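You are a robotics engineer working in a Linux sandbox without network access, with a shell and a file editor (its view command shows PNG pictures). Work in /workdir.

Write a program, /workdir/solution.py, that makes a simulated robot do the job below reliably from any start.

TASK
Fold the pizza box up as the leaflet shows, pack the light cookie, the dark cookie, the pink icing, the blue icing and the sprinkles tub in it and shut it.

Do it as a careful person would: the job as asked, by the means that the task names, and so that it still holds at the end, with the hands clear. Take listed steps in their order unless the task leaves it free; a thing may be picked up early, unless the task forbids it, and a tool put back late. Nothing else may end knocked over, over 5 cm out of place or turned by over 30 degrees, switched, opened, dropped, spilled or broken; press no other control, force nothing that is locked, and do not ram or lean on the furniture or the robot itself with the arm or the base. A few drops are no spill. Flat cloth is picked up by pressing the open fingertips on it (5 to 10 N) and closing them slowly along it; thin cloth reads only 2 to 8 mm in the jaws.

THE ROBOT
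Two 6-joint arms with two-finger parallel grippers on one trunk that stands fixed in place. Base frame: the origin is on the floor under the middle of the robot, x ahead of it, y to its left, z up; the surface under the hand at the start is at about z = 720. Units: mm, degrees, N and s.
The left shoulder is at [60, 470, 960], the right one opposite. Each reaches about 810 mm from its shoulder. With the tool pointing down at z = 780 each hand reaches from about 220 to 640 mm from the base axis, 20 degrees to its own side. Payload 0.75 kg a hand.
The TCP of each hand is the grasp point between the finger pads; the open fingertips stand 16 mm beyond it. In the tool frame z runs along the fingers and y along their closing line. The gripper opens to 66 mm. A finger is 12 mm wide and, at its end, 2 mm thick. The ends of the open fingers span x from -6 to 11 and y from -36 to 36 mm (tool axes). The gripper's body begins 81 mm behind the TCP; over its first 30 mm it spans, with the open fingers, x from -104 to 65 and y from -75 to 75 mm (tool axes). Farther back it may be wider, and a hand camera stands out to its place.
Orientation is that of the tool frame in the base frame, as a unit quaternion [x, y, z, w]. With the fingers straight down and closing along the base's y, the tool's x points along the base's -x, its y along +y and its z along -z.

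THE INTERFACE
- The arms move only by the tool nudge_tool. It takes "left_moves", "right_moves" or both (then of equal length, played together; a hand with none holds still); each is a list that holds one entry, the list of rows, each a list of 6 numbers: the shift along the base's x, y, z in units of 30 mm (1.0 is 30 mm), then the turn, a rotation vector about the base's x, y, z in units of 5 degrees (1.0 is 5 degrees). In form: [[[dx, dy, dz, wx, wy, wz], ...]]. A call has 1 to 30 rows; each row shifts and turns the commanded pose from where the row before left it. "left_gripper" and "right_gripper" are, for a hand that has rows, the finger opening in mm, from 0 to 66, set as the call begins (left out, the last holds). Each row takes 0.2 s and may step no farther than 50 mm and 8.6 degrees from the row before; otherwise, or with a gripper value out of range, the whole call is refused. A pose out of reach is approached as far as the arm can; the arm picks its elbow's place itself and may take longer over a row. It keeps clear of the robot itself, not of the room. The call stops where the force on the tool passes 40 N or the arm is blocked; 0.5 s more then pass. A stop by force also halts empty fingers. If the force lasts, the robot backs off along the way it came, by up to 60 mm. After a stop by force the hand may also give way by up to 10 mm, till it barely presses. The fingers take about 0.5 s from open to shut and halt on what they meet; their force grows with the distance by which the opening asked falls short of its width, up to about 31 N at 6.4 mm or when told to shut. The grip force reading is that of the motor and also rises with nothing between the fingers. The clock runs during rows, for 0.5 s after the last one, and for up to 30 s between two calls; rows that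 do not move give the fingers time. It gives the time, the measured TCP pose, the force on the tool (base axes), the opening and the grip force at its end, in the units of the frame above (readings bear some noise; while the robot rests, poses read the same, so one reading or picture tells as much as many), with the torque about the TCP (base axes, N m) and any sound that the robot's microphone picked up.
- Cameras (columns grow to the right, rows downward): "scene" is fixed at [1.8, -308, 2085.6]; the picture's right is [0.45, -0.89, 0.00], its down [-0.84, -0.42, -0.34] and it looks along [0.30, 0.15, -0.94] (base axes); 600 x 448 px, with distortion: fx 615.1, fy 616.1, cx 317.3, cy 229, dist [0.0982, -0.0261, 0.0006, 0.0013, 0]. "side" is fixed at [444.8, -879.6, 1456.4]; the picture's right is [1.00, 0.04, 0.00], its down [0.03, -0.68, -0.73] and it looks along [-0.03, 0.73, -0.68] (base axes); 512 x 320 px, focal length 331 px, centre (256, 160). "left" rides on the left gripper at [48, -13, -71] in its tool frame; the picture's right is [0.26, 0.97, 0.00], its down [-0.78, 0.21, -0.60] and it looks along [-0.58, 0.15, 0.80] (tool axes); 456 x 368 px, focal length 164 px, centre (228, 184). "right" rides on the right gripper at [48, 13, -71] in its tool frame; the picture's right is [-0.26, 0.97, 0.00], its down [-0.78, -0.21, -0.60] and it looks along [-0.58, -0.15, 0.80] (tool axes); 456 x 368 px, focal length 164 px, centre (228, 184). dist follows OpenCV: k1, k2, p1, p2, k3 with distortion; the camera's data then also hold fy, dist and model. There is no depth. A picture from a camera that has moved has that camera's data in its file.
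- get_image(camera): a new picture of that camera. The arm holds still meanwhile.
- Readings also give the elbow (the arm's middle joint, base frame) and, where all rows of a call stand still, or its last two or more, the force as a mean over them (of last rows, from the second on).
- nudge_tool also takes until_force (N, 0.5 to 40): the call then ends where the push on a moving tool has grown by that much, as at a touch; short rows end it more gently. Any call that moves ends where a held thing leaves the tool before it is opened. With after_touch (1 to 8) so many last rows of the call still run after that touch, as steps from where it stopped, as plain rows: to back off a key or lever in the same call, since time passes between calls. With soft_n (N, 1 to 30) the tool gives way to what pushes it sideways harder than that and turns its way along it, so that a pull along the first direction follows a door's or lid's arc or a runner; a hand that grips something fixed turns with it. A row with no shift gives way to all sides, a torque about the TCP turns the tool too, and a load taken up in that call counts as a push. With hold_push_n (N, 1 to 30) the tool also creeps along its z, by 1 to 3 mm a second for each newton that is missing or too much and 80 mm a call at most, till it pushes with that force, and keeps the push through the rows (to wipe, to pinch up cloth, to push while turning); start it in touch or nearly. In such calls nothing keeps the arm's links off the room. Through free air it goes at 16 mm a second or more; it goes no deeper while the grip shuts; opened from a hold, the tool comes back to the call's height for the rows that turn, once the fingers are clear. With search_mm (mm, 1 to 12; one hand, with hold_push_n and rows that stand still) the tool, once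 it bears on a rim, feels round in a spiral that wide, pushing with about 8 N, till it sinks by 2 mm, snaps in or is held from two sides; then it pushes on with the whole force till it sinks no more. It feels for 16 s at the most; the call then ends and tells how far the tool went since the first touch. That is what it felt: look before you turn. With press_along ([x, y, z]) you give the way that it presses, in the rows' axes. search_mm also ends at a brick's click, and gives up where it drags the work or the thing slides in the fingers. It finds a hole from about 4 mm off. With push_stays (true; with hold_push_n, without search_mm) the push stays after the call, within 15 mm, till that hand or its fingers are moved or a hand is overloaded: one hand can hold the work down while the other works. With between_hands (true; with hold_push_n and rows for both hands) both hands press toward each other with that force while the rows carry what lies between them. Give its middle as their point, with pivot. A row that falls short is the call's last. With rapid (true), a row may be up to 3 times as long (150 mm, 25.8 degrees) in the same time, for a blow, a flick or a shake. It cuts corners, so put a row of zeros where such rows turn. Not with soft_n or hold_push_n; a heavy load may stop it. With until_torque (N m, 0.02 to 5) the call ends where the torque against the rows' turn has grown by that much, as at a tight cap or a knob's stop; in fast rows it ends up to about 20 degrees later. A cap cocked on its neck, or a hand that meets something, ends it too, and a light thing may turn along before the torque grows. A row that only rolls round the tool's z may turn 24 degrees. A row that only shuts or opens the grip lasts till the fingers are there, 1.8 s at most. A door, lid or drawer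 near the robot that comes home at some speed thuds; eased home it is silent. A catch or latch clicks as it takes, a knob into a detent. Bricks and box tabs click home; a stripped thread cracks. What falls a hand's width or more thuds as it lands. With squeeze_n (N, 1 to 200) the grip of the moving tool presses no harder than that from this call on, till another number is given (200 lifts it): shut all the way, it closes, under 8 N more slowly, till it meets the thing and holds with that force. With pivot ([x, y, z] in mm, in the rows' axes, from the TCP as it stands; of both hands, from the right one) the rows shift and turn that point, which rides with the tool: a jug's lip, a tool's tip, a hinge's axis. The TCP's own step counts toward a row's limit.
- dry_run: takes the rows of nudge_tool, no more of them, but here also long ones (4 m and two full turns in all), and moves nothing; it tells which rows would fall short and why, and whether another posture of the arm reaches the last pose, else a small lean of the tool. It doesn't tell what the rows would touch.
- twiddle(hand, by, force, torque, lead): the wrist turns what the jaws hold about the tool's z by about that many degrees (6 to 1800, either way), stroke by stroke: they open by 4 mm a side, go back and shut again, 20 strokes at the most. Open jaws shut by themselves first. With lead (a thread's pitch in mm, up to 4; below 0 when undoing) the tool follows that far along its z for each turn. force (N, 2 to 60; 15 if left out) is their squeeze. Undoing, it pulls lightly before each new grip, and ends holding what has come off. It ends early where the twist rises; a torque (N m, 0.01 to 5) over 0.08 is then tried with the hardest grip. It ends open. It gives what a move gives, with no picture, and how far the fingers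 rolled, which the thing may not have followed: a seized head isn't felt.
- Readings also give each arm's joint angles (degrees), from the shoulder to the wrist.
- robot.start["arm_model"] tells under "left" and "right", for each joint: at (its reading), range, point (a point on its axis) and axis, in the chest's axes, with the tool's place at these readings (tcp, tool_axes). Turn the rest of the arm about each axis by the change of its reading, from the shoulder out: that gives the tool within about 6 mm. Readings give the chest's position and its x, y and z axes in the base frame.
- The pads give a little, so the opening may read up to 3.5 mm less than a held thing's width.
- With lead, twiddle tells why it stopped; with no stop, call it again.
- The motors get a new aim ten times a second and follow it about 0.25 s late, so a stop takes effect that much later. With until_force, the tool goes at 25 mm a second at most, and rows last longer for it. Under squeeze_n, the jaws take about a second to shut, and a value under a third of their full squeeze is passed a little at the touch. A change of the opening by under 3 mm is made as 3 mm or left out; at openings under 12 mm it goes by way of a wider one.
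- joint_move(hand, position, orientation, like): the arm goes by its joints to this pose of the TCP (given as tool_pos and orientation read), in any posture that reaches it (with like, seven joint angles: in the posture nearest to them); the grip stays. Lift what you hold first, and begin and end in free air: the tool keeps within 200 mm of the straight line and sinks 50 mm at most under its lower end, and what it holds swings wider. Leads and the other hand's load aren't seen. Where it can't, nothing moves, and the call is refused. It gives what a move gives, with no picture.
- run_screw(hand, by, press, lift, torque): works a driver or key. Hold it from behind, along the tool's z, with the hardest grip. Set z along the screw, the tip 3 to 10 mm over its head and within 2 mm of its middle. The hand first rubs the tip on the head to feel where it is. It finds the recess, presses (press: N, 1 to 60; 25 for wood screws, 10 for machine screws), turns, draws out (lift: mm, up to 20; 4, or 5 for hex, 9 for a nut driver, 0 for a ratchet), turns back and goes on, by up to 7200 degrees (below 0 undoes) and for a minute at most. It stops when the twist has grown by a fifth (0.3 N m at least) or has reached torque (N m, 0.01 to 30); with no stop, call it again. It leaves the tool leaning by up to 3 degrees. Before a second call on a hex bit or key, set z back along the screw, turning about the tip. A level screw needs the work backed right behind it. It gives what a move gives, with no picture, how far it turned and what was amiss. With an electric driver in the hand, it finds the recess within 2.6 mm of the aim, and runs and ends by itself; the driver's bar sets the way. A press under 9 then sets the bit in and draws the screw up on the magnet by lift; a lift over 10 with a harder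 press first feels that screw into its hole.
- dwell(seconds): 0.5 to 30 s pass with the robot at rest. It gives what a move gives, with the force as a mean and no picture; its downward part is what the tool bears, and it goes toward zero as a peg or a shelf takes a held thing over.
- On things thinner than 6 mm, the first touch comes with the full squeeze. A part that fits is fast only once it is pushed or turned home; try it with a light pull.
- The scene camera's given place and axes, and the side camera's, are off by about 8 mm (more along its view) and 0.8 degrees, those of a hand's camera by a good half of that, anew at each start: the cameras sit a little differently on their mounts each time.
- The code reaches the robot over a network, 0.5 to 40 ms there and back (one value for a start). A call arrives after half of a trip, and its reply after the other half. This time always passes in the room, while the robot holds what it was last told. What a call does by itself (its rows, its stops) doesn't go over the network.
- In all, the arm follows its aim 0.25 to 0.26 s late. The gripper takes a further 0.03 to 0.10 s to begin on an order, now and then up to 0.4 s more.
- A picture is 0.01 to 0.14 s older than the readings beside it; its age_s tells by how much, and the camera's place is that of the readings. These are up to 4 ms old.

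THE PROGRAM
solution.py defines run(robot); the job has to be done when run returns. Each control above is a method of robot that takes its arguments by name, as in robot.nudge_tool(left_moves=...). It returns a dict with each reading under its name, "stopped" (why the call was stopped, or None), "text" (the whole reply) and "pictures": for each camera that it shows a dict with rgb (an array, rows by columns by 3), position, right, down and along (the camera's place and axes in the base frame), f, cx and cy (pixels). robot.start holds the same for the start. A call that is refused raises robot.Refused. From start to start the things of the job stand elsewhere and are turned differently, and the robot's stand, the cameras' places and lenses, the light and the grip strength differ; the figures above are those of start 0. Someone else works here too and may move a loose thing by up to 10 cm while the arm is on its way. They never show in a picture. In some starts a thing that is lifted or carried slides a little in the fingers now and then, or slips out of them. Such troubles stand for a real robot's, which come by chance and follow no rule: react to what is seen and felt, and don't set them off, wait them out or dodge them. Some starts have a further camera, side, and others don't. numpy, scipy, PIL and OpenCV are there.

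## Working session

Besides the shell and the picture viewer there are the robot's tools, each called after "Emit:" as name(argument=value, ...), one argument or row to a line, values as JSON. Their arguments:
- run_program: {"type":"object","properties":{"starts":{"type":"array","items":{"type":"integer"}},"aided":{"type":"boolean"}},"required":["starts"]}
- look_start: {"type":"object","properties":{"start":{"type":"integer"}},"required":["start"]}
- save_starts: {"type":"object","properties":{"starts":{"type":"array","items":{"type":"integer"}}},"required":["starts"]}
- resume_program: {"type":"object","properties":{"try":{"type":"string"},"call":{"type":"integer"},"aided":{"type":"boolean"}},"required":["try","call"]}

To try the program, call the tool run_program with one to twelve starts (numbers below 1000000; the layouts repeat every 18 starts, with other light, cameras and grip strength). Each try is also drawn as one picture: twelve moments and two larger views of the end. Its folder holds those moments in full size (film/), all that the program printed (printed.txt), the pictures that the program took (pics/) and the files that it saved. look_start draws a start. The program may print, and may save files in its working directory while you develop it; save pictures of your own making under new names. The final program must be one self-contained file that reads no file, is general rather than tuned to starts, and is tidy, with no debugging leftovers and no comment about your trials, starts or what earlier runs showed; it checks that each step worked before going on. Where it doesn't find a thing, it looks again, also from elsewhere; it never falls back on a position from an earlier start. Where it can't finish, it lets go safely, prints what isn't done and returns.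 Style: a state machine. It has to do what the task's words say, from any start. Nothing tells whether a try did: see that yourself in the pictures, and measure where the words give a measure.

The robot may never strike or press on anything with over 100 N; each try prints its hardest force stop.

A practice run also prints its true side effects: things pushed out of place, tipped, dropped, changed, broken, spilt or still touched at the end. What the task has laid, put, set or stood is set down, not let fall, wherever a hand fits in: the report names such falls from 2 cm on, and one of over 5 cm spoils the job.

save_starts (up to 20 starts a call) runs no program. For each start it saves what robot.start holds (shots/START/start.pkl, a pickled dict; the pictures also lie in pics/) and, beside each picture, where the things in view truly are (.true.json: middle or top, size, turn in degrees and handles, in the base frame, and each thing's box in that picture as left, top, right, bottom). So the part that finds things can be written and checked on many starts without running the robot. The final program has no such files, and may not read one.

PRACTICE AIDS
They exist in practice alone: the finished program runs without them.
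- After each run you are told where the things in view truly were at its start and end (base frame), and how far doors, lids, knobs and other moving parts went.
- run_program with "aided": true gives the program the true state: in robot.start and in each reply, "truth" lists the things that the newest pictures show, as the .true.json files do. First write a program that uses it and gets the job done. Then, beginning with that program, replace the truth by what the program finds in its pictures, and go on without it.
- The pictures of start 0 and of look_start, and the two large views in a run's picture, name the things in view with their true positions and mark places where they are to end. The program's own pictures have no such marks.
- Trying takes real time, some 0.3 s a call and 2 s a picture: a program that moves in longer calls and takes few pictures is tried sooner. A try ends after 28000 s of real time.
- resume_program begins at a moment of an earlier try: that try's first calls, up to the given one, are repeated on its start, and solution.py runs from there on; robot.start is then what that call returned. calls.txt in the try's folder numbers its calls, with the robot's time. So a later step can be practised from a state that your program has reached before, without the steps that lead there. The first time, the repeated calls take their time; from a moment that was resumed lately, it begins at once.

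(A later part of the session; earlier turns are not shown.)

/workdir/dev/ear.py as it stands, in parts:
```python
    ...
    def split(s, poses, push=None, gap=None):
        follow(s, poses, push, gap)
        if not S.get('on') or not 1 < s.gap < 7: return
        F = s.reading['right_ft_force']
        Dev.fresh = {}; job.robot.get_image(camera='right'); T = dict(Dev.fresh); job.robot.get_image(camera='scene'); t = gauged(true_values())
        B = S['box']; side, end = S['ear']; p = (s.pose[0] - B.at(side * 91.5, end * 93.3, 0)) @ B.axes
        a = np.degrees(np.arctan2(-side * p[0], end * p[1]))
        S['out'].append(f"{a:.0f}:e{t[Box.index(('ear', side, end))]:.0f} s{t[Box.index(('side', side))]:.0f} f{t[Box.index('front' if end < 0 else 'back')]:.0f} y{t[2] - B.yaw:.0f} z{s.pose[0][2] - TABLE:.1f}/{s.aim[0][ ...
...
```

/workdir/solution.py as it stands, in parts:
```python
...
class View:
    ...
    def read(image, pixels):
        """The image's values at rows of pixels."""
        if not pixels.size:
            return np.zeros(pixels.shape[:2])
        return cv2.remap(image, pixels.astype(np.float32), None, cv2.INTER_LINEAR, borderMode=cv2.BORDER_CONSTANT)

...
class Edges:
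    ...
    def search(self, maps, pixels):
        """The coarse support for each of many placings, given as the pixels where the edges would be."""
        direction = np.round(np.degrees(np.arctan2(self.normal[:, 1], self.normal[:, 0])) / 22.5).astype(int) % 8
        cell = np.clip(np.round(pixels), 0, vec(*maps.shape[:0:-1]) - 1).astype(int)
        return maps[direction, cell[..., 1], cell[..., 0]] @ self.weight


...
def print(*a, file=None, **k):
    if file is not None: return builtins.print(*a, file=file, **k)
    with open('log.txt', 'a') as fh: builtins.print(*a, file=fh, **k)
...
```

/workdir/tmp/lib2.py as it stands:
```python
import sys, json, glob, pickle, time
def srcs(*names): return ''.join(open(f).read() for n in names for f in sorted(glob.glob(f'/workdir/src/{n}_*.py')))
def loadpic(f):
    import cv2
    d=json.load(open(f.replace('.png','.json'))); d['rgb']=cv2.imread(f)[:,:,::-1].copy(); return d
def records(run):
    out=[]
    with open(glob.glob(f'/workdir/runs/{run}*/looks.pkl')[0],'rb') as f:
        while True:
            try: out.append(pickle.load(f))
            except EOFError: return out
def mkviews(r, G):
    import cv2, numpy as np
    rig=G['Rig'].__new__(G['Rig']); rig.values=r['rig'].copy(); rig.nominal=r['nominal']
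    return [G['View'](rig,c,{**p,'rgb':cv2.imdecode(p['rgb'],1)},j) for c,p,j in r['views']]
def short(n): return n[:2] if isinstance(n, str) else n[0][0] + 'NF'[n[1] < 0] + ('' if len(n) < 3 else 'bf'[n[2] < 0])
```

View /workdir/tmp/ends.png

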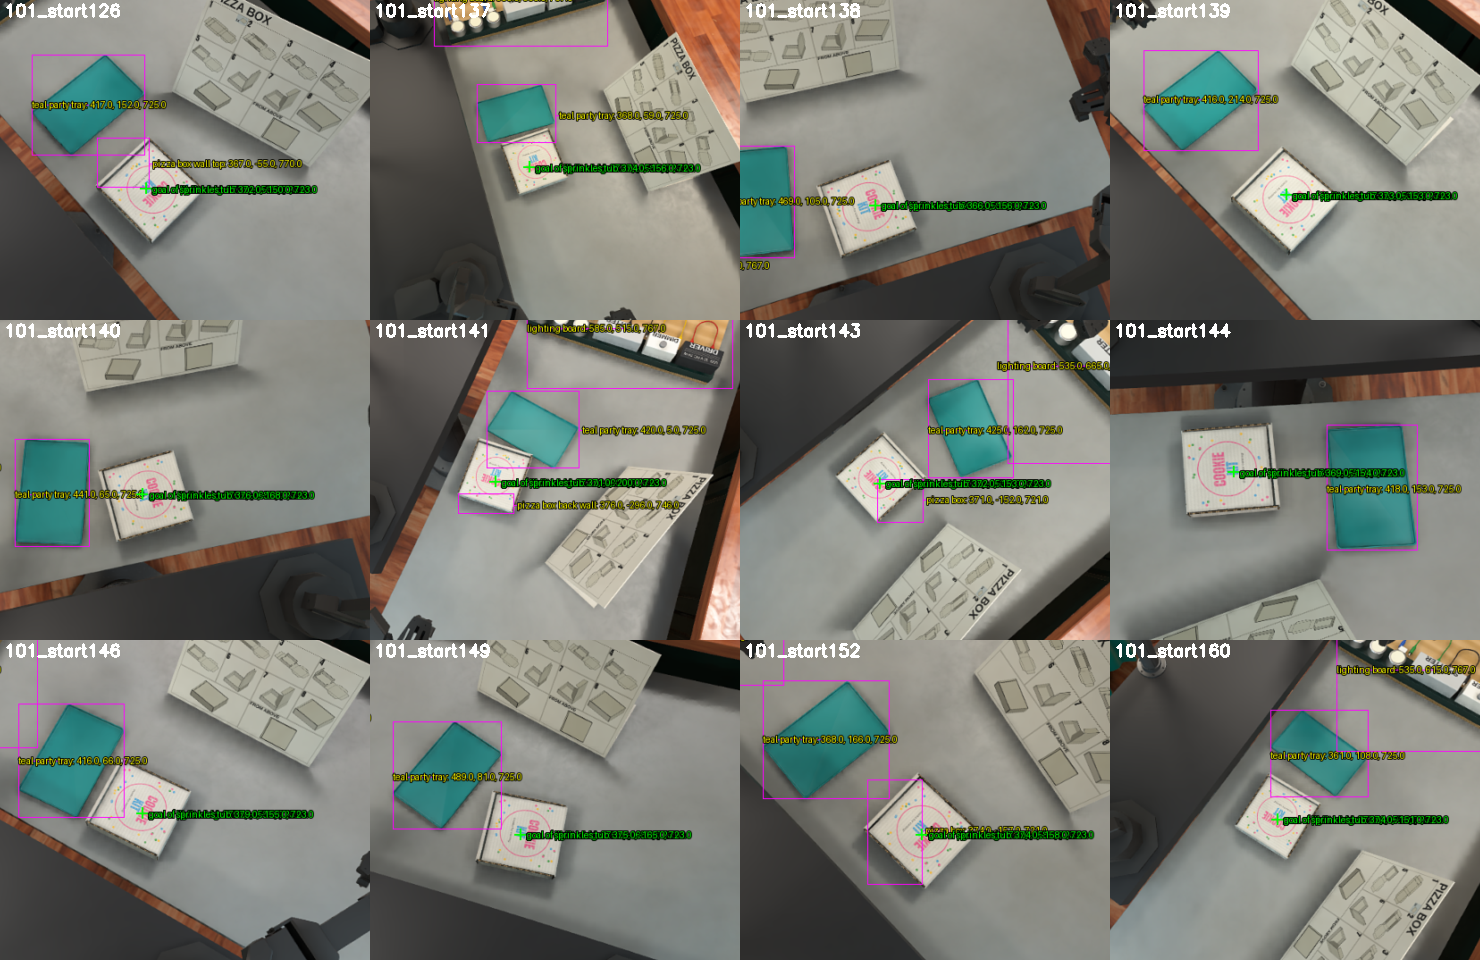

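```bash
cd /workdir && cat src/*.py > solution.py && cp -r src keep/src_101 && python3 - <<'E'
import ast,re,collections
s=open('solution.py').read(); t=ast.parse(s)
names=collections.Counter(re.findall(r'[A-Za-z_]\w*',s))
defs=[n.name for n in ast.walk(t) if isinstance(n,(ast.FunctionDef,ast.ClassDef))]+[x.id for n in t.body if isinstance(n,ast.Assign) for y in n.targets for x in ast.walk(y) if isinstance(x,ast.Name)]
print('unused',[d for d in defs if names[d]<2 and not d.startswith('__')])
attrs=[n.attr for n in ast.walk(t) if isinstance(n,ast.Attribute) and isinstance(n.ctx,ast.Store)]
loads={n.attr for n in ast.walk(t) if isinstance(n,ast.Attribute) and isinstance(n.ctx,ast.Load)}
print('attrs never read',set(attrs)-loads)
print('lines',s.count('\n'),'longest',max(map(len,s.split('\n'))))
print([l for l in s.split('\n') if re.search(r'open\(|pickle|print\(|start ?\d|trial|run \d',l)])
E
(python3 tmp/dry.py pack | tail -4 | cut -c1-250; timeout 400 python3 tmp/dry.py mc 1 | tail -4 | cut -c1-250)
```

```text
unused []
attrs never read set()
lines 1933 longest 137
["            print(f'{self.state}: {trouble}')", "        print('Not done:', ', '.join(states[states.index(self.state):]))"]
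14 -57 move_b[390, -260] m21; packR t26 m2; packR t14 m11; packR t35 m2; packR t26 m12; packR t35 m2; move_b[370, -168] m21; shut_l[] m9; press_[] m28; -> done 126 {}
15 -106 move_b[390, -260] m21; packR t14 m11; packR t0 m16; packR t26 m11; packR t14 m16; packR t26 m9; move_b[370, -217] m26; shut_l[] m12; press_[] m34; -> done 126 {}
16 12 move_b[390, -260] m21; packR t35 m4; packR t14 m11; packR t35 m2; packR t26 m12; packR t35 m1; move_b[370, -150] m19; shut_l[] m8; press_[] m26; -> done 126 {}
17 44 move_b[365, -66] m8; packL[520. -10.] t35 m5; packL t26 m1; packL t14 m15; packL t35 m3; packL t26 m7; packL t14 m10; move_b[370, -150] m8; shut_l[] m8; press_[] m26; -> done 140 {}
14 -57 -> done 457 {('move_box', 'U', '[ 405. -325.  16'): 1}
15 -106 -> done 450 {('start_side', 'U', '1'): 1, ('move_box', 'U', '[ 405. -331.  16'): 1, ('fold_flap', 'U', ''): 1}
16 12 -> done 457 {('move_box', 'U', '[ 405. -325.  16'): 1}
17 44 -> done 457 {('move_box', 'U', '[ 405. -325.  16'): 1}
```

Emit:
run_program(
  starts=[162,163,164,165,166,167,168,169,170,171,172,173],
)

```text
start 162: the program ran to its end; ended at 1424 s after 866 calls; force stops 0; side effects: none; picture: runs/102_start162/film.png
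truly, at the start (base frame, mm): pizza box middle [364.0, -161.0, 721.0], turned 161.0 degrees; light cookie middle [333.0, 193.0, 732.0], turned -90.0 degrees; pizza box inside top [363.0, -163.0, 723.0], turned 161.0 degrees; dark cookie middle [345.0, 117.0, 732.0], turned -70.0 degrees; pink icing middle [420.0, 193.0, 735.0], turned -90.0 degrees; blue icing middle [430.0, 117.0, 735.0], turned -90.0 degrees; sprinkles tub middle [503.0, 155.0, 735.0], turned -90.0 degrees; pizza box front wall middle [403.0, -47.0, 721.0], turned to -0.0 degrees (shut 90.0, open 0.0); pizza box left side middle [474.0, -199.0, 721.0], turned to 0.0 degrees (shut 90.0, open 0.0); pizza box wall top middle [412.0, -21.0, 721.0], turned to -0.0 degrees (shut 90.0, open 0.0); pizza box right side middle [255.0, -124.0, 721.0], turned to 0.0 degrees (shut 90.0, open 0.0); pizza box left front ear middle [513.0, -83.0, 721.0], turned to -0.0 degrees (shut 90.0, open 0.0); pizza box back wall middle [325.0, -276.0, 721.0], turned to -0.0 degrees (shut 90.0, open 0.0); pizza box inner wall middle [420.0, 4.0, 721.0], turned to 0.0 degrees (shut 90.0, open 0.0); pizza box right front ear middle [294.0, -8.0, 721.0], turned to -0.0 degrees (shut 90.0, open 0.0); pizza box left back ear middle [435.0, -312.0, 721.0], turned to 0.0 degrees (shut 90.0, open 0.0)
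truly, at the end (base frame, mm): pizza box middle [371.0, -156.0, 721.0], turned -178.0 degrees; light cookie middle [338.0, -199.0, 731.0], turned -60.0 degrees; pizza box inside top [371.0, -158.0, 723.0], turned -178.0 degrees; dark cookie middle [334.0, -120.0, 731.0], turned 18.0 degrees; pink icing middle [420.0, -209.0, 734.0], turned -166.0 degrees; blue icing middle [398.0, -152.0, 734.0], turned -135.0 degrees; sprinkles tub middle [417.0, -114.0, 734.0], turned -164.0 degrees; teal party tray middle [418.0, 154.0, 725.0], turned -90.0 degrees
truly, parts that move: pizza box front wall turns from 90 (shut) to 0 (open) degrees: -0 at the start, -4.4 to 90.7 on the way, 89.4 at the end; pizza box left side turns from 90 (shut) to 0 (open) degrees: 0 at the start, 0 to 144.6 on the way, 89.8 at the end; pizza box wall top turns from 90 (shut) to 0 (open) degrees: -0 at the start, -0 to 97.8 on the way, 82.7 at the end; pizza box right side turns from 90 (shut) to 0 (open) degrees: 0 at the start, 0 to 142.9 on the way, 90.3 at the end; pizza box left front ear turns from 90 (shut) to 0 (open) degrees: -0 at the start, -19.2 to 149.5 on the way, 89.6 at the end; pizza box back wall turns from 90 (shut) to 0 (open) degrees: -0 at the start, -2.2 to 90.5 on the way, 87.5 at the end; pizza box inner wall turns from 90 (shut) to 0 (open) degrees: 0 at the start, 0 to 108 on the way, 96.4 at the end; pizza box right front ear turns from 90 (shut) to 0 (open) degrees: -0 at the start, -18.8 to 152.4 on the way, 89.6 at the end
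packing: the sprinkles tub has been moved

start 163: the program ran to its end; ended at 1405 s after 852 calls; force stops 0; side effects: none; picture: runs/102_start163/film.png
truly, at the start (base frame, mm): pizza box middle [375.0, -152.0, 721.0], turned 146.0 degrees; light cookie middle [334.0, 212.0, 732.0], turned -92.0 degrees; pizza box inside top [374.0, -153.0, 723.0], turned 146.0 degrees; dark cookie middle [344.0, 136.0, 732.0], turned -72.0 degrees; pink icing middle [421.0, 209.0, 735.0], turned -92.0 degrees; blue icing middle [429.0, 133.0, 735.0], turned -92.0 degrees; sprinkles tub middle [503.0, 168.0, 735.0], turned -92.0 degrees; pizza box right side middle [280.0, -86.0, 721.0], turned to 0.0 degrees (shut 90.0, open 0.0); pizza box right front ear middle [349.0, 15.0, 721.0], turned to 0.0 degrees (shut 90.0, open 0.0); pizza box right back ear middle [212.0, -186.0, 721.0], turned to 0.0 degrees (shut 90.0, open 0.0); teal party tray middle [415.0, 171.0, 725.0], turned -92.0 degrees; pizza box front wall middle [444.0, -52.0, 721.0], turned to -0.0 degrees (shut 90.0, open 0.0); pizza box wall top middle [459.0, -29.0, 721.0], turned to -0.0 degrees (shut 90.0, open 0.0); pizza box back wall middle [307.0, -251.0, 721.0], turned to -0.0 degrees (shut 90.0, open 0.0); pizza box inner wall middle [474.0, -7.0, 721.0], turned to -0.0 degrees (shut 90.0, open 0.0); pizza box left side middle [471.0, -217.0, 721.0], turned to -0.0 degrees (shut 90.0, open 0.0)
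truly, at the end (base frame, mm): pizza box middle [372.0, -154.0, 721.0], turned -178.0 degrees; light cookie middle [338.0, -194.0, 731.0], turned 175.0 degrees; pizza box inside top [372.0, -156.0, 723.0], turned -178.0 degrees; dark cookie middle [334.0, -116.0, 731.0], turned 13.0 degrees; pink icing middle [421.0, -211.0, 734.0], turned -171.0 degrees; blue icing middle [399.0, -154.0, 734.0], turned -140.0 degrees; sprinkles tub middle [416.0, -107.0, 734.0], turned -124.0 degrees; teal party tray middle [415.0, 173.0, 725.0], turned -93.0 degrees
truly, parts that move: pizza box right side turns from 90 (shut) to 0 (open) degrees: 0 at the start, 0 to 145 on the way, 89.6 at the end; pizza box right front ear turns from 90 (shut) to 0 (open) degrees: 0 at the start, -20.3 to 151.7 on the way, 89.6 at the end; pizza box right back ear turns from 90 (shut) to 0 (open) degrees: 0 at the start, -20.7 to 150.8 on the way, 89.4 at the end; pizza box front wall turns from 90 (shut) to 0 (open) degrees: -0 at the start, -3.4 to 90.6 on the way, 89.5 at the end; pizza box wall top turns from 90 (shut) to 0 (open) degrees: -0 at the start, -0 to 97.9 on the way, 81.9 at the end; pizza box back wall turns from 90 (shut) to 0 (open) degrees: -0 at the start, -2.3 to 90.5 on the way, 87.5 at the end; pizza box inner wall turns from 90 (shut) to 0 (open) degrees: -0 at the start, -0 to 105.6 on the way, 97.1 at the end; pizza box left side turns from 90 (shut) to 0 (open) degrees: -0 at the start, -0 to 144.9 on the way, 90.1 at the end
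packing: the light cookie has been moved

start 164: the program ran to its end; ended at 1454 s after 881 calls; force stops 0; side effects: none; picture: runs/102_start164/film.png
truly, at the start (base frame, mm): pizza box middle [408.0, -250.0, 721.0], turned 148.0 degrees; light cookie middle [328.0, 92.0, 732.0], turned -86.0 degrees; pizza box inside top [407.0, -251.0, 723.0], turned 148.0 degrees; dark cookie middle [345.0, 17.0, 732.0], turned -66.0 degrees; pink icing middle [415.0, 98.0, 735.0], turned -86.0 degrees; blue icing middle [430.0, 23.0, 735.0], turned -86.0 degrees; sprinkles tub middle [500.0, 65.0, 735.0], turned -86.0 degrees; pizza box right side middle [310.0, -189.0, 721.0], turned to 0.0 degrees (shut 90.0, open 0.0); pizza box front wall middle [472.0, -147.0, 721.0], turned to -0.0 degrees (shut 90.0, open 0.0); pizza box right front ear middle [374.0, -85.0, 721.0], turned to -0.0 degrees (shut 90.0, open 0.0); pizza box wall top middle [486.0, -124.0, 721.0], turned to -0.0 degrees (shut 90.0, open 0.0); pizza box inner wall middle [500.0, -101.0, 721.0], turned to 0.0 degrees (shut 90.0, open 0.0); pizza box right back ear middle [247.0, -291.0, 721.0], turned to 0.0 degrees (shut 90.0, open 0.0); pizza box back wall middle [344.0, -352.0, 721.0], turned to -0.0 degrees (shut 90.0, open 0.0); pizza box left side middle [506.0, -311.0, 721.0], turned to 0.0 degrees (shut 90.0, open 0.0); pizza box left front ear middle [571.0, -206.0, 721.0], turned to -0.0 degrees (shut 90.0, open 0.0)
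truly, at the end (base frame, mm): pizza box middle [375.0, -156.0, 721.0], turned -176.0 degrees; light cookie middle [344.0, -196.0, 731.0], turned -40.0 degrees; pizza box inside top [375.0, -158.0, 723.0], turned -176.0 degrees; dark cookie middle [336.0, -120.0, 731.0], turned -5.0 degrees; pink icing middle [429.0, -202.0, 734.0], turned -175.0 degrees; blue icing middle [410.0, -156.0, 734.0], turned -175.0 degrees; sprinkles tub middle [417.0, -103.0, 734.0], turned -134.0 degrees; teal party tray middle [416.0, 64.0, 725.0], turned -87.0 degrees; lighting board middle [585.0, 565.0, 767.0], turned -180.0 degrees
truly, parts that move: pizza box right side turns from 90 (shut) to 0 (open) degrees: 0 at the start, 0 to 145.1 on the way, 89.9 at the end; pizza box front wall turns from 90 (shut) to 0 (open) degrees: -0 at the start, -3.5 to 90.7 on the way, 89.5 at the end; pizza box right front ear turns from 90 (shut) to 0 (open) degrees: -0 at the start, -20.6 to 151.7 on the way, 89.6 at the end; pizza box wall top turns from 90 (shut) to 0 (open) degrees: -0 at the start, -0 to 97.8 on the way, 80.4 at the end; pizza box inner wall turns from 90 (shut) to 0 (open) degrees: 0 at the start, 0 to 111.3 on the way, 98.6 at the end; pizza box right back ear turns from 90 (shut) to 0 (open) degrees: 0 at the start, -21 to 150.7 on the way, 89.6 at the end; pizza box back wall turns from 90 (shut) to 0 (open) degrees: -0 at the start, -2.4 to 90.5 on the way, 89.5 at the end; pizza box left side turns from 90 (shut) to 0 (open) degrees: 0 at the start, 0 to 144.6 on the way, 89.4 at the end

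start 165: the program ran to its end; ended at 1603 s after 1023 calls; force stops 0; side effects: none; picture: runs/102_start165/film.png
truly, at the start (base frame, mm): pizza box middle [413.0, -246.0, 721.0], turned 165.0 degrees; light cookie middle [524.0, 62.0, 732.0], turned 82.0 degrees; pizza box inside top [413.0, -248.0, 723.0], turned 165.0 degrees; dark cookie middle [523.0, 139.0, 732.0], turned 102.0 degrees; pink icing middle [438.0, 74.0, 735.0], turned 82.0 degrees; blue icing middle [439.0, 151.0, 735.0], turned 82.0 degrees; sprinkles tub middle [361.0, 123.0, 735.0], turned 82.0 degrees; pizza box left side middle [525.0, -275.0, 721.0], turned to 0.0 degrees (shut 90.0, open 0.0); pizza box front wall middle [444.0, -129.0, 721.0], turned to -0.0 degrees (shut 90.0, open 0.0); pizza box back wall middle [382.0, -363.0, 721.0], turned to -0.0 degrees (shut 90.0, open 0.0); pizza box left front ear middle [556.0, -157.0, 721.0], turned to -0.0 degrees (shut 90.0, open 0.0); pizza box wall top middle [451.0, -103.0, 721.0], turned to -0.0 degrees (shut 90.0, open 0.0); pizza box right side middle [301.0, -217.0, 721.0], turned to 0.0 degrees (shut 90.0, open 0.0); pizza box left back ear middle [494.0, -392.0, 721.0], turned to 0.0 degrees (shut 90.0, open 0.0); pizza box inner wall middle [457.0, -77.0, 721.0], turned to 0.0 degrees (shut 90.0, open 0.0); pizza box right front ear middle [332.0, -98.0, 721.0], turned to -0.0 degrees (shut 90.0, open 0.0)
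truly, at the end (base frame, mm): pizza box middle [379.0, -148.0, 721.0], turned -176.0 degrees; light cookie middle [340.0, -189.0, 731.0], turned 161.0 degrees; pizza box inside top [379.0, -150.0, 723.0], turned -176.0 degrees; dark cookie middle [340.0, -114.0, 731.0], turned 135.0 degrees; pink icing middle [428.0, -198.0, 734.0], turned -8.0 degrees; blue icing middle [408.0, -147.0, 734.0], turned 38.0 degrees; sprinkles tub middle [419.0, -97.0, 734.0], turned 112.0 degrees; teal party tray middle [449.0, 113.0, 725.0], turned 82.0 degrees; lighting board middle [535.0, 615.0, 767.0], turned -180.0 degrees
truly, parts that move: pizza box left side turns from 90 (shut) to 0 (open) degrees: 0 at the start, 0 to 145.2 on the way, 89.4 at the end; pizza box front wall turns from 90 (shut) to 0 (open) degrees: -0 at the start, -3.8 to 90.6 on the way, 89.4 at the end; pizza box back wall turns from 90 (shut) to 0 (open) degrees: -0 at the start, -2.1 to 90.5 on the way, 89.5 at the end; pizza box left front ear turns from 90 (shut) to 0 (open) degrees: -0 at the start, -20.7 to 150.8 on the way, 89.6 at the end; pizza box wall top turns from 90 (shut) to 0 (open) degrees: -0 at the start, -0 to 98.2 on the way, 85.1 at the end; pizza box right side turns from 90 (shut) to 0 (open) degrees: 0 at the start, 0 to 142.4 on the way, 89.9 at the end; pizza box left back ear turns from 90 (shut) to 0 (open) degrees: 0 at the start, -21.1 to 153.4 on the way, 89.5 at the end; pizza box inner wall turns from 90 (shut) to 0 (open) degrees: 0 at the start, 0 to 106.6 on the way, 94 at the end
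survey: the blank has been moved
packing: the light cookie has been moved

start 166: the program ran to its end; ended at 1470 s after 888 calls; force stops 0; side effects: none; picture: runs/102_start166/film.png
truly, at the start (base frame, mm): pizza box middle [411.0, -230.0, 721.0], turned 166.0 degrees; light cookie middle [283.0, 139.0, 732.0], turned -94.0 degrees; pizza box inside top [411.0, -231.0, 723.0], turned 166.0 degrees; dark cookie middle [290.0, 62.0, 732.0], turned -74.0 degrees; pink icing middle [369.0, 133.0, 735.0], turned -94.0 degrees; blue icing middle [375.0, 57.0, 735.0], turned -94.0 degrees; sprinkles tub middle [450.0, 90.0, 735.0], turned -94.0 degrees; pizza box right front ear middle [329.0, -83.0, 721.0], turned to -0.0 degrees (shut 90.0, open 0.0); pizza box right side middle [299.0, -202.0, 721.0], turned to 0.0 degrees (shut 90.0, open 0.0); pizza box front wall middle [440.0, -112.0, 721.0], turned to -0.0 degrees (shut 90.0, open 0.0); pizza box wall top middle [447.0, -86.0, 721.0], turned to -0.0 degrees (shut 90.0, open 0.0); pizza box inner wall middle [453.0, -60.0, 721.0], turned to 0.0 degrees (shut 90.0, open 0.0); teal party tray middle [362.0, 96.0, 725.0], turned -94.0 degrees; pizza box right back ear middle [270.0, -318.0, 721.0], turned to 0.0 degrees (shut 90.0, open 0.0); pizza box left front ear middle [553.0, -139.0, 721.0], turned to -0.0 degrees (shut 90.0, open 0.0); pizza box left side middle [523.0, -258.0, 721.0], turned to 0.0 degrees (shut 90.0, open 0.0)
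truly, at the end (base frame, mm): pizza box middle [367.0, -158.0, 721.0], turned -176.0 degrees; light cookie middle [331.0, -200.0, 731.0], turned -156.0 degrees; pizza box inside top [367.0, -160.0, 723.0], turned -176.0 degrees; dark cookie middle [325.0, -120.0, 731.0], turned 2.0 degrees; pink icing middle [418.0, -208.0, 734.0], turned 177.0 degrees; blue icing middle [397.0, -158.0, 734.0], turned 178.0 degrees; sprinkles tub middle [405.0, -106.0, 734.0], turned -62.0 degrees; teal party tray middle [363.0, 100.0, 725.0], turned -94.0 degrees; lighting board middle [535.0, 615.0, 767.0], turned -180.0 degrees
truly, parts that move: pizza box right front ear turns from 90 (shut) to 0 (open) degrees: -0 at the start, -17.7 to 152.1 on the way, 89.6 at the end; pizza box right side turns from 90 (shut) to 0 (open) degrees: 0 at the start, -0.1 to 144.1 on the way, 89.4 at the end; pizza box front wall turns from 90 (shut) to 0 (open) degrees: -0 at the start, -3.9 to 90.7 on the way, 89.5 at the end; pizza box wall top turns from 90 (shut) to 0 (open) degrees: -0 at the start, -0 to 98 on the way, 80.6 at the end; pizza box inner wall turns from 90 (shut) to 0 (open) degrees: 0 at the start, 0 to 109 on the way, 98.4 at the end; pizza box right back ear turns from 90 (shut) to 0 (open) degrees: 0 at the start, -18.1 to 150.9 on the way, 89.6 at the end; pizza box left front ear turns from 90 (shut) to 0 (open) degrees: -0 at the start, -16.8 to 150.5 on the way, 89.6 at the end; pizza box left side turns from 90 (shut) to 0 (open) degrees: 0 at the start, 0 to 143.7 on the way, 89.4 at the end
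packing: the light cookie has been moved

start 167: the program ran to its end; ended at 1595 s after 986 calls; force stops 0; side effects: none; picture: runs/102_start167/film.png
truly, at the start (base frame, mm): pizza box middle [317.0, -240.0, 721.0], turned -147.0 degrees; light cookie middle [415.0, 145.0, 732.0], turned -109.0 degrees; pizza box inside top [318.0, -241.0, 723.0], turned -147.0 degrees; dark cookie middle [402.0, 69.0, 732.0], turned -89.0 degrees; pink icing middle [497.0, 118.0, 735.0], turned -109.0 degrees; blue icing middle [483.0, 42.0, 735.0], turned -109.0 degrees; sprinkles tub middle [564.0, 55.0, 735.0], turned -109.0 degrees; pizza box left side middle [414.0, -177.0, 721.0], turned to 0.0 degrees (shut 90.0, open 0.0); pizza box left back ear middle [479.0, -279.0, 721.0], turned to 0.0 degrees (shut 90.0, open 0.0); pizza box back wall middle [382.0, -341.0, 721.0], turned to -0.0 degrees (shut 90.0, open 0.0); pizza box left front ear middle [348.0, -74.0, 721.0], turned to -0.0 degrees (shut 90.0, open 0.0); pizza box front wall middle [252.0, -138.0, 721.0], turned to -0.0 degrees (shut 90.0, open 0.0); teal party tray middle [480.0, 83.0, 725.0], turned -109.0 degrees; pizza box wall top middle [237.0, -115.0, 721.0], turned to -0.0 degrees (shut 90.0, open 0.0); pizza box right side middle [219.0, -302.0, 721.0], turned to 0.0 degrees (shut 90.0, open 0.0); pizza box left lid wing middle [535.0, -385.0, 721.0], turned to 0.0 degrees (shut 90.0, open 0.0)
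truly, at the end (base frame, mm): pizza box middle [373.0, -152.0, 721.0], turned -177.0 degrees; light cookie middle [336.0, -194.0, 731.0], turned 69.0 degrees; pizza box inside top [373.0, -153.0, 723.0], turned -177.0 degrees; dark cookie middle [331.0, -116.0, 731.0], turned -27.0 degrees; pink icing middle [423.0, -196.0, 734.0], turned -168.0 degrees; blue icing middle [405.0, -151.0, 734.0], turned 178.0 degrees; sprinkles tub middle [416.0, -103.0, 734.0], turned 177.0 degrees; lighting board middle [535.0, 615.0, 767.0], turned -180.0 degrees; teal party tray middle [481.0, 85.0, 725.0], turned -109.0 degrees
truly, parts that move: pizza box left side turns from 90 (shut) to 0 (open) degrees: 0 at the start, 0 to 146.1 on the way, 89.6 at the end; pizza box left back ear turns from 90 (shut) to 0 (open) degrees: 0 at the start, -23.7 to 152.4 on the way, 89.6 at the end; pizza box back wall turns from 90 (shut) to 0 (open) degrees: -0 at the start, -2.2 to 90.5 on the way, 87.5 at the end; pizza box left front ear turns from 90 (shut) to 0 (open) degrees: -0 at the start, -23.3 to 152.5 on the way, 89.6 at the end; pizza box front wall turns from 90 (shut) to 0 (open) degrees: -0 at the start, -3.1 to 90.6 on the way, 89.4 at the end; pizza box wall top turns from 90 (shut) to 0 (open) degrees: -0 at the start, -0 to 98.4 on the way, 82.6 at the end; pizza box right side turns from 90 (shut) to 0 (open) degrees: 0 at the start, 0 to 144.6 on the way, 89.6 at the end; pizza box left lid wing turns from 90 (shut) to 0 (open) degrees: 0 at the start, 0 to 148.6 on the way, 88.5 at the end

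start 168: the program ran to its end; ended at 1556 s after 938 calls; force stops 0; side effects: none; picture: runs/102_start168/film.png
truly, at the start (base frame, mm): pizza box middle [516.0, -304.0, 721.0], turned -171.0 degrees; light cookie middle [567.0, 25.0, 732.0], turned 100.0 degrees; pizza box inside top [516.0, -306.0, 723.0], turned -171.0 degrees; dark cookie middle [543.0, 98.0, 732.0], turned 120.0 degrees; pink icing middle [481.0, 11.0, 735.0], turned 100.0 degrees; blue icing middle [459.0, 84.0, 735.0], turned 100.0 degrees; sprinkles tub middle [393.0, 35.0, 735.0], turned 100.0 degrees; pizza box right front ear middle [382.0, -202.0, 721.0], turned to -0.0 degrees (shut 90.0, open 0.0); pizza box right side middle [402.0, -323.0, 721.0], turned to 0.0 degrees (shut 90.0, open 0.0); pizza box front wall middle [496.0, -185.0, 721.0], turned to -0.0 degrees (shut 90.0, open 0.0); pizza box wall top middle [491.0, -158.0, 721.0], turned to -0.0 degrees (shut 90.0, open 0.0); pizza box inner wall middle [487.0, -131.0, 721.0], turned to 0.0 degrees (shut 90.0, open 0.0); teal party tray middle [480.0, 49.0, 725.0], turned 100.0 degrees; pizza box left front ear middle [610.0, -164.0, 721.0], turned to -0.0 degrees (shut 90.0, open 0.0); pizza box right back ear middle [421.0, -441.0, 721.0], turned to 0.0 degrees (shut 90.0, open 0.0); pizza box left side middle [630.0, -285.0, 721.0], turned to 0.0 degrees (shut 90.0, open 0.0)
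truly, at the end (base frame, mm): pizza box middle [376.0, -159.0, 721.0], turned -176.0 degrees; light cookie middle [343.0, -202.0, 731.0], turned 89.0 degrees; pizza box inside top [376.0, -161.0, 723.0], turned -176.0 degrees; dark cookie middle [337.0, -126.0, 731.0], turned 28.0 degrees; pink icing middle [429.0, -214.0, 734.0], turned 10.0 degrees; blue icing middle [408.0, -154.0, 734.0], turned 115.0 degrees; sprinkles tub middle [420.0, -104.0, 734.0], turned 129.0 degrees; lighting board middle [585.0, 565.0, 767.0], turned -180.0 degrees; teal party tray middle [483.0, 51.0, 725.0], turned 99.0 degrees
truly, parts that move: pizza box right front ear turns from 90 (shut) to 0 (open) degrees: -0 at the start, -20.1 to 151.7 on the way, 89.6 at the end; pizza box right side turns from 90 (shut) to 0 (open) degrees: 0 at the start, -0.1 to 144.9 on the way, 89.8 at the end; pizza box front wall turns from 90 (shut) to 0 (open) degrees: -0 at the start, -3.3 to 90.7 on the way, 89.4 at the end; pizza box wall top turns from 90 (shut) to 0 (open) degrees: -0 at the start, -0 to 98.4 on the way, 84.7 at the end; pizza box inner wall turns from 90 (shut) to 0 (open) degrees: 0 at the start, 0 to 106.2 on the way, 94.4 at the end; pizza box left front ear turns from 90 (shut) to 0 (open) degrees: -0 at the start, -20.1 to 149.7 on the way, 89.6 at the end; pizza box right back ear turns from 90 (shut) to 0 (open) degrees: 0 at the start, -20.5 to 150.7 on the way, 89.4 at the end; pizza box left side turns from 90 (shut) to 0 (open) degrees: 0 at the start, 0 to 144.9 on the way, 89.6 at the end
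packing: the dark cookie has been moved

start 169: the program ran to its end; ended at 1521 s after 936 calls; force stops 0; side effects: none; picture: runs/102_start169/film.png
truly, at the start (base frame, mm): pizza box middle [494.0, -320.0, 721.0], turned -154.0 degrees; light cookie middle [333.0, 93.0, 732.0], turned -90.0 degrees; pizza box inside top [495.0, -322.0, 723.0], turned -154.0 degrees; dark cookie middle [345.0, 17.0, 732.0], turned -70.0 degrees; pink icing middle [420.0, 93.0, 735.0], turned -90.0 degrees; blue icing middle [430.0, 17.0, 735.0], turned -90.0 degrees; sprinkles tub middle [503.0, 55.0, 735.0], turned -90.0 degrees; teal party tray middle [415.0, 55.0, 725.0], turned -90.0 degrees; pizza box right side middle [390.0, -371.0, 721.0], turned to 0.0 degrees (shut 90.0, open 0.0); pizza box back wall middle [547.0, -429.0, 721.0], turned to -0.0 degrees (shut 90.0, open 0.0); pizza box front wall middle [442.0, -212.0, 721.0], turned to -0.0 degrees (shut 90.0, open 0.0); pizza box right back ear middle [442.0, -479.0, 721.0], turned to 0.0 degrees (shut 90.0, open 0.0); pizza box right front ear middle [337.0, -260.0, 721.0], turned to -0.0 degrees (shut 90.0, open 0.0); pizza box wall top middle [430.0, -187.0, 721.0], turned to -0.0 degrees (shut 90.0, open 0.0); pizza box inner wall middle [418.0, -163.0, 721.0], turned to 0.0 degrees (shut 90.0, open 0.0); pizza box left side middle [598.0, -270.0, 721.0], turned to 0.0 degrees (shut 90.0, open 0.0)
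truly, at the end (base frame, mm): pizza box middle [372.0, -140.0, 721.0], turned -176.0 degrees; light cookie middle [339.0, -178.0, 731.0], turned -45.0 degrees; pizza box inside top [372.0, -141.0, 723.0], turned -176.0 degrees; dark cookie middle [335.0, -104.0, 731.0], turned -10.0 degrees; pink icing middle [433.0, -195.0, 734.0], turned -179.0 degrees; blue icing middle [402.0, -133.0, 734.0], turned -72.0 degrees; sprinkles tub middle [411.0, -80.0, 734.0], turned -45.0 degrees; lighting board middle [585.0, 565.0, 767.0], turned -180.0 degrees; teal party tray middle [415.0, 55.0, 725.0], turned -90.0 degrees; pizza box wall top middle [366.0, -46.0, 770.0], turned to 85.7 degrees (shut 90.0, open 0.0)
truly, parts that move: pizza box right side turns from 90 (shut) to 0 (open) degrees: 0 at the start, 0 to 144.8 on the way, 90.3 at the end; pizza box back wall turns from 90 (shut) to 0 (open) degrees: -0 at the start, -2.3 to 90.5 on the way, 87.5 at the end; pizza box front wall turns from 90 (shut) to 0 (open) degrees: -0 at the start, -3.2 to 90.6 on the way, 89.4 at the end; pizza box right back ear turns from 90 (shut) to 0 (open) degrees: 0 at the start, -20.5 to 150.4 on the way, 89.4 at the end; pizza box right front ear turns from 90 (shut) to 0 (open) degrees: -0 at the start, -20.1 to 151.7 on the way, 89.6 at the end; pizza box wall top turns from 90 (shut) to 0 (open) degrees: -0 at the start, -0 to 98 on the way, 85.7 at the end; pizza box inner wall turns from 90 (shut) to 0 (open) degrees: 0 at the start, 0 to 109.3 on the way, 93.5 at the end; pizza box left side turns from 90 (shut) to 0 (open) degrees: 0 at the start, 0 to 144.8 on the way, 89.6 at the end
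packing: the blue icing has been moved

start 170: the program ran to its end; ended at 1460 s after 873 calls; force stops 0; side effects: none; picture: runs/102_start170/film.png
truly, at the start (base frame, mm): pizza box middle [401.0, -181.0, 721.0], turned 153.0 degrees; light cookie middle [287.0, 213.0, 732.0], turned -95.0 degrees; pizza box inside top [401.0, -183.0, 723.0], turned 153.0 degrees; dark cookie middle [292.0, 136.0, 732.0], turned -75.0 degrees; pink icing middle [373.0, 205.0, 735.0], turned -95.0 degrees; blue icing middle [376.0, 128.0, 735.0], turned -95.0 degrees; sprinkles tub middle [452.0, 159.0, 735.0], turned -95.0 degrees; teal party tray middle [365.0, 167.0, 725.0], turned -95.0 degrees; pizza box right front ear middle [354.0, -20.0, 721.0], turned to -0.0 degrees (shut 90.0, open 0.0); pizza box right side middle [298.0, -129.0, 721.0], turned to 0.0 degrees (shut 90.0, open 0.0); pizza box front wall middle [456.0, -74.0, 721.0], turned to -0.0 degrees (shut 90.0, open 0.0); pizza box wall top middle [469.0, -50.0, 721.0], turned to -0.0 degrees (shut 90.0, open 0.0); pizza box inner wall middle [481.0, -26.0, 721.0], turned to 0.0 degrees (shut 90.0, open 0.0); pizza box right back ear middle [244.0, -236.0, 721.0], turned to 0.0 degrees (shut 90.0, open 0.0); pizza box back wall middle [347.0, -289.0, 721.0], turned to -0.0 degrees (shut 90.0, open 0.0); pizza box left front ear middle [560.0, -125.0, 721.0], turned to -0.0 degrees (shut 90.0, open 0.0)
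truly, at the end (base frame, mm): pizza box middle [373.0, -157.0, 721.0], turned -178.0 degrees; light cookie middle [342.0, -199.0, 731.0], turned -36.0 degrees; pizza box inside top [373.0, -159.0, 723.0], turned -178.0 degrees; dark cookie middle [339.0, -123.0, 731.0], turned -32.0 degrees; sprinkles tub middle [419.0, -114.0, 734.0], turned -158.0 degrees; teal party tray middle [370.0, 163.0, 725.0], turned -95.0 degrees; lighting board middle [535.0, 665.0, 767.0], turned -180.0 degrees
truly, parts that move: pizza box right front ear turns from 90 (shut) to 0 (open) degrees: -0 at the start, -24.4 to 152.4 on the way, 89.6 at the end; pizza box right side turns from 90 (shut) to 0 (open) degrees: 0 at the start, 0 to 146.4 on the way, 90.2 at the end; pizza box front wall turns from 90 (shut) to 0 (open) degrees: -0 at the start, -3.7 to 90.6 on the way, 89.5 at the end; pizza box wall top turns from 90 (shut) to 0 (open) degrees: -0 at the start, -0 to 98.1 on the way, 81.8 at the end; pizza box inner wall turns from 90 (shut) to 0 (open) degrees: 0 at the start, 0 to 105.1 on the way, 97.3 at the end; pizza box right back ear turns from 90 (shut) to 0 (open) degrees: 0 at the start, -24.8 to 149.4 on the way, 89.4 at the end; pizza box back wall turns from 90 (shut) to 0 (open) degrees: -0 at the start, -2.3 to 90.5 on the way, 87.5 at the end; pizza box left front ear turns from 90 (shut) to 0 (open) degrees: -0 at the start, -20.4 to 150.3 on the way, 89.6 at the end

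start 171: the program ran to its end; ended at 1496 s after 907 calls; force stops 0; side effects: none; picture: runs/102_start171/film.png
truly, at the start (base frame, mm): pizza box middle [454.0, -261.0, 721.0], turned 170.0 degrees; light cookie middle [283.0, 143.0, 732.0], turned -90.0 degrees; pizza box inside top [454.0, -263.0, 723.0], turned 170.0 degrees; dark cookie middle [295.0, 67.0, 732.0], turned -70.0 degrees; pink icing middle [370.0, 143.0, 735.0], turned -90.0 degrees; blue icing middle [380.0, 67.0, 735.0], turned -90.0 degrees; sprinkles tub middle [453.0, 105.0, 735.0], turned -90.0 degrees; teal party tray middle [365.0, 105.0, 725.0], turned -90.0 degrees; pizza box right front ear middle [362.0, -120.0, 721.0], turned to -0.0 degrees (shut 90.0, open 0.0); pizza box right side middle [340.0, -241.0, 721.0], turned to 0.0 degrees (shut 90.0, open 0.0); pizza box front wall middle [475.0, -142.0, 721.0], turned to -0.0 degrees (shut 90.0, open 0.0); pizza box wall top middle [480.0, -115.0, 721.0], turned to -0.0 degrees (shut 90.0, open 0.0); pizza box inner wall middle [485.0, -89.0, 721.0], turned to 0.0 degrees (shut 90.0, open 0.0); pizza box right back ear middle [319.0, -359.0, 721.0], turned to 0.0 degrees (shut 90.0, open 0.0); pizza box left front ear middle [589.0, -161.0, 721.0], turned to -0.0 degrees (shut 90.0, open 0.0); pizza box back wall middle [433.0, -380.0, 721.0], turned to -0.0 degrees (shut 90.0, open 0.0)
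truly, at the end (base frame, mm): pizza box middle [374.0, -157.0, 721.0], turned -176.0 degrees; light cookie middle [345.0, -198.0, 731.0], turned -74.0 degrees; pizza box inside top [374.0, -159.0, 723.0], turned -176.0 degrees; dark cookie middle [334.0, -118.0, 731.0], turned 16.0 degrees; pink icing middle [427.0, -204.0, 734.0], turned -178.0 degrees; blue icing middle [408.0, -159.0, 734.0], turned 179.0 degrees; sprinkles tub middle [417.0, -105.0, 734.0], turned -118.0 degrees; teal party tray middle [366.0, 112.0, 725.0], turned -91.0 degrees; lighting board middle [535.0, 615.0, 767.0], turned -180.0 degrees
truly, parts that move: pizza box right front ear turns from 90 (shut) to 0 (open) degrees: -0 at the start, -20.5 to 151.9 on the way, 89.6 at the end; pizza box right side turns from 90 (shut) to 0 (open) degrees: 0 at the start, 0 to 145 on the way, 90.1 at the end; pizza box front wall turns from 90 (shut) to 0 (open) degrees: -0 at the start, -3.8 to 90.7 on the way, 89.4 at the end; pizza box wall top turns from 90 (shut) to 0 (open) degrees: -0 at the start, -0 to 98 on the way, 83.8 at the end; pizza box inner wall turns from 90 (shut) to 0 (open) degrees: 0 at the start, 0 to 105 on the way, 95.3 at the end; pizza box right back ear turns from 90 (shut) to 0 (open) degrees: 0 at the start, -20.9 to 150.7 on the way, 89.4 at the end; pizza box left front ear turns from 90 (shut) to 0 (open) degrees: -0 at the start, -20.7 to 150 on the way, 89.6 at the end; pizza box back wall turns from 90 (shut) to 0 (open) degrees: -0 at the start, -2.3 to 90.6 on the way, 87.5 at the end

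start 172: the program ran to its end; ended at 1447 s after 882 calls; force stops 0; side effects: none; picture: runs/102_start172/film.png
truly, at the start (base frame, mm): pizza box middle [393.0, -168.0, 721.0], turned -165.0 degrees; light cookie middle [464.0, 98.0, 732.0], turned 88.0 degrees; pizza box inside top [394.0, -170.0, 723.0], turned -165.0 degrees; dark cookie middle [454.0, 174.0, 732.0], turned 108.0 degrees; pink icing middle [377.0, 101.0, 735.0], turned 88.0 degrees; blue icing middle [369.0, 177.0, 735.0], turned 88.0 degrees; sprinkles tub middle [295.0, 142.0, 735.0], turned 88.0 degrees; pizza box front wall middle [363.0, -51.0, 721.0], turned to -0.0 degrees (shut 90.0, open 0.0); pizza box left side middle [505.0, -139.0, 721.0], turned to 0.0 degrees (shut 90.0, open 0.0); pizza box wall top middle [356.0, -25.0, 721.0], turned to -0.0 degrees (shut 90.0, open 0.0); pizza box left front ear middle [474.0, -21.0, 721.0], turned to -0.0 degrees (shut 90.0, open 0.0); pizza box inner wall middle [349.0, 1.0, 721.0], turned to 0.0 degrees (shut 90.0, open 0.0); pizza box right side middle [281.0, -197.0, 721.0], turned to 0.0 degrees (shut 90.0, open 0.0); pizza box back wall middle [423.0, -285.0, 721.0], turned to -0.0 degrees (shut 90.0, open 0.0); pizza box right front ear middle [251.0, -79.0, 721.0], turned to -0.0 degrees (shut 90.0, open 0.0); pizza box left back ear middle [535.0, -256.0, 721.0], turned to 0.0 degrees (shut 90.0, open 0.0)
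truly, at the end (base frame, mm): pizza box middle [381.0, -141.0, 721.0], turned -177.0 degrees; light cookie middle [352.0, -190.0, 731.0], turned 11.0 degrees; pizza box inside top [381.0, -143.0, 723.0], turned -177.0 degrees; dark cookie middle [343.0, -114.0, 731.0], turned 30.0 degrees; pink icing middle [435.0, -197.0, 734.0], turned 26.0 degrees; blue icing middle [413.0, -146.0, 734.0], turned 24.0 degrees; sprinkles tub middle [427.0, -102.0, 734.0], turned 146.0 degrees; teal party tray middle [386.0, 136.0, 725.0], turned 88.0 degrees; lighting board middle [535.0, 665.0, 767.0], turned -180.0 degrees; pizza box wall top middle [376.0, -48.0, 770.0], turned to 85.7 degrees (shut 90.0, open 0.0)
truly, parts that move: pizza box front wall turns from 90 (shut) to 0 (open) degrees: -0 at the start, -3.2 to 90.7 on the way, 89.4 at the end; pizza box left side turns from 90 (shut) to 0 (open) degrees: 0 at the start, 0 to 145.1 on the way, 90 at the end; pizza box wall top turns from 90 (shut) to 0 (open) degrees: -0 at the start, -0 to 98.2 on the way, 85.7 at the end; pizza box left front ear turns from 90 (shut) to 0 (open) degrees: -0 at the start, -20.5 to 152.6 on the way, 89.6 at the end; pizza box inner wall turns from 90 (shut) to 0 (open) degrees: 0 at the start, 0 to 106.8 on the way, 93.4 at the end; pizza box right side turns from 90 (shut) to 0 (open) degrees: 0 at the start, 0 to 144.6 on the way, 89.4 at the end; pizza box back wall turns from 90 (shut) to 0 (open) degrees: -0 at the start, -2.2 to 90.5 on the way, 89.6 at the end; pizza box right front ear turns from 90 (shut) to 0 (open) degrees: -0 at the start, -19.3 to 152.3 on the way, 89.6 at the end

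start 173: the program ran to its end; ended at 1426 s after 872 calls; force stops 0; side effects: none; picture: runs/102_start173/film.png
truly, at the start (base frame, mm): pizza box middle [306.0, -295.0, 721.0], turned 175.0 degrees; light cookie middle [283.0, 93.0, 732.0], turned -90.0 degrees; pizza box inside top [306.0, -297.0, 723.0], turned 175.0 degrees; dark cookie middle [295.0, 17.0, 732.0], turned -70.0 degrees; pink icing middle [370.0, 93.0, 735.0], turned -90.0 degrees; blue icing middle [380.0, 17.0, 735.0], turned -90.0 degrees; sprinkles tub middle [453.0, 55.0, 735.0], turned -90.0 degrees; teal party tray middle [365.0, 55.0, 725.0], turned -90.0 degrees; pizza box inner wall middle [322.0, -121.0, 721.0], turned to 0.0 degrees (shut 90.0, open 0.0); pizza box left side middle [422.0, -306.0, 721.0], turned to 0.0 degrees (shut 90.0, open 0.0); pizza box front wall middle [317.0, -175.0, 721.0], turned to -0.0 degrees (shut 90.0, open 0.0); pizza box wall top middle [320.0, -148.0, 721.0], turned to -0.0 degrees (shut 90.0, open 0.0); pizza box left front ear middle [432.0, -184.0, 721.0], turned to -0.0 degrees (shut 90.0, open 0.0); pizza box back wall middle [296.0, -416.0, 721.0], turned to -0.0 degrees (shut 90.0, open 0.0); pizza box left back ear middle [411.0, -425.0, 721.0], turned to 0.0 degrees (shut 90.0, open 0.0); pizza box right side middle [191.0, -285.0, 721.0], turned to 0.0 degrees (shut 90.0, open 0.0)
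truly, at the end (base frame, mm): pizza box middle [377.0, -150.0, 721.0], turned -177.0 degrees; light cookie middle [341.0, -194.0, 731.0], turned -91.0 degrees; pizza box inside top [377.0, -152.0, 723.0], turned -177.0 degrees; dark cookie middle [336.0, -116.0, 731.0], turned -26.0 degrees; pink icing middle [430.0, -203.0, 734.0], turned -179.0 degrees; blue icing middle [406.0, -148.0, 734.0], turned -44.0 degrees; sprinkles tub middle [418.0, -91.0, 734.0], turned -60.0 degrees; lighting board middle [535.0, 565.0, 767.0], turned -180.0 degrees; teal party tray middle [368.0, 61.0, 725.0], turned -90.0 degrees
truly, parts that move: pizza box inner wall turns from 90 (shut) to 0 (open) degrees: 0 at the start, 0 to 108.8 on the way, 91.6 at the end; pizza box left side turns from 90 (shut) to 0 (open) degrees: 0 at the start, 0 to 144.7 on the way, 89.4 at the end; pizza box front wall turns from 90 (shut) to 0 (open) degrees: -0 at the start, -3.2 to 90.7 on the way, 89.4 at the end; pizza box wall top turns from 90 (shut) to 0 (open) degrees: -0 at the start, -0 to 98.3 on the way, 87.5 at the end; pizza box left front ear turns from 90 (shut) to 0 (open) degrees: -0 at the start, -19.5 to 150.1 on the way, 89.6 at the end; pizza box back wall turns from 90 (shut) to 0 (open) degrees: -0 at the start, -2.2 to 90.5 on the way, 89.5 at the end; pizza box left back ear turns from 90 (shut) to 0 (open) degrees: 0 at the start, -19.9 to 152 on the way, 89.5 at the end; pizza box right side turns from 90 (shut) to 0 (open) degrees: 0 at the start, 0 to 145 on the way, 89.5 at the end
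```

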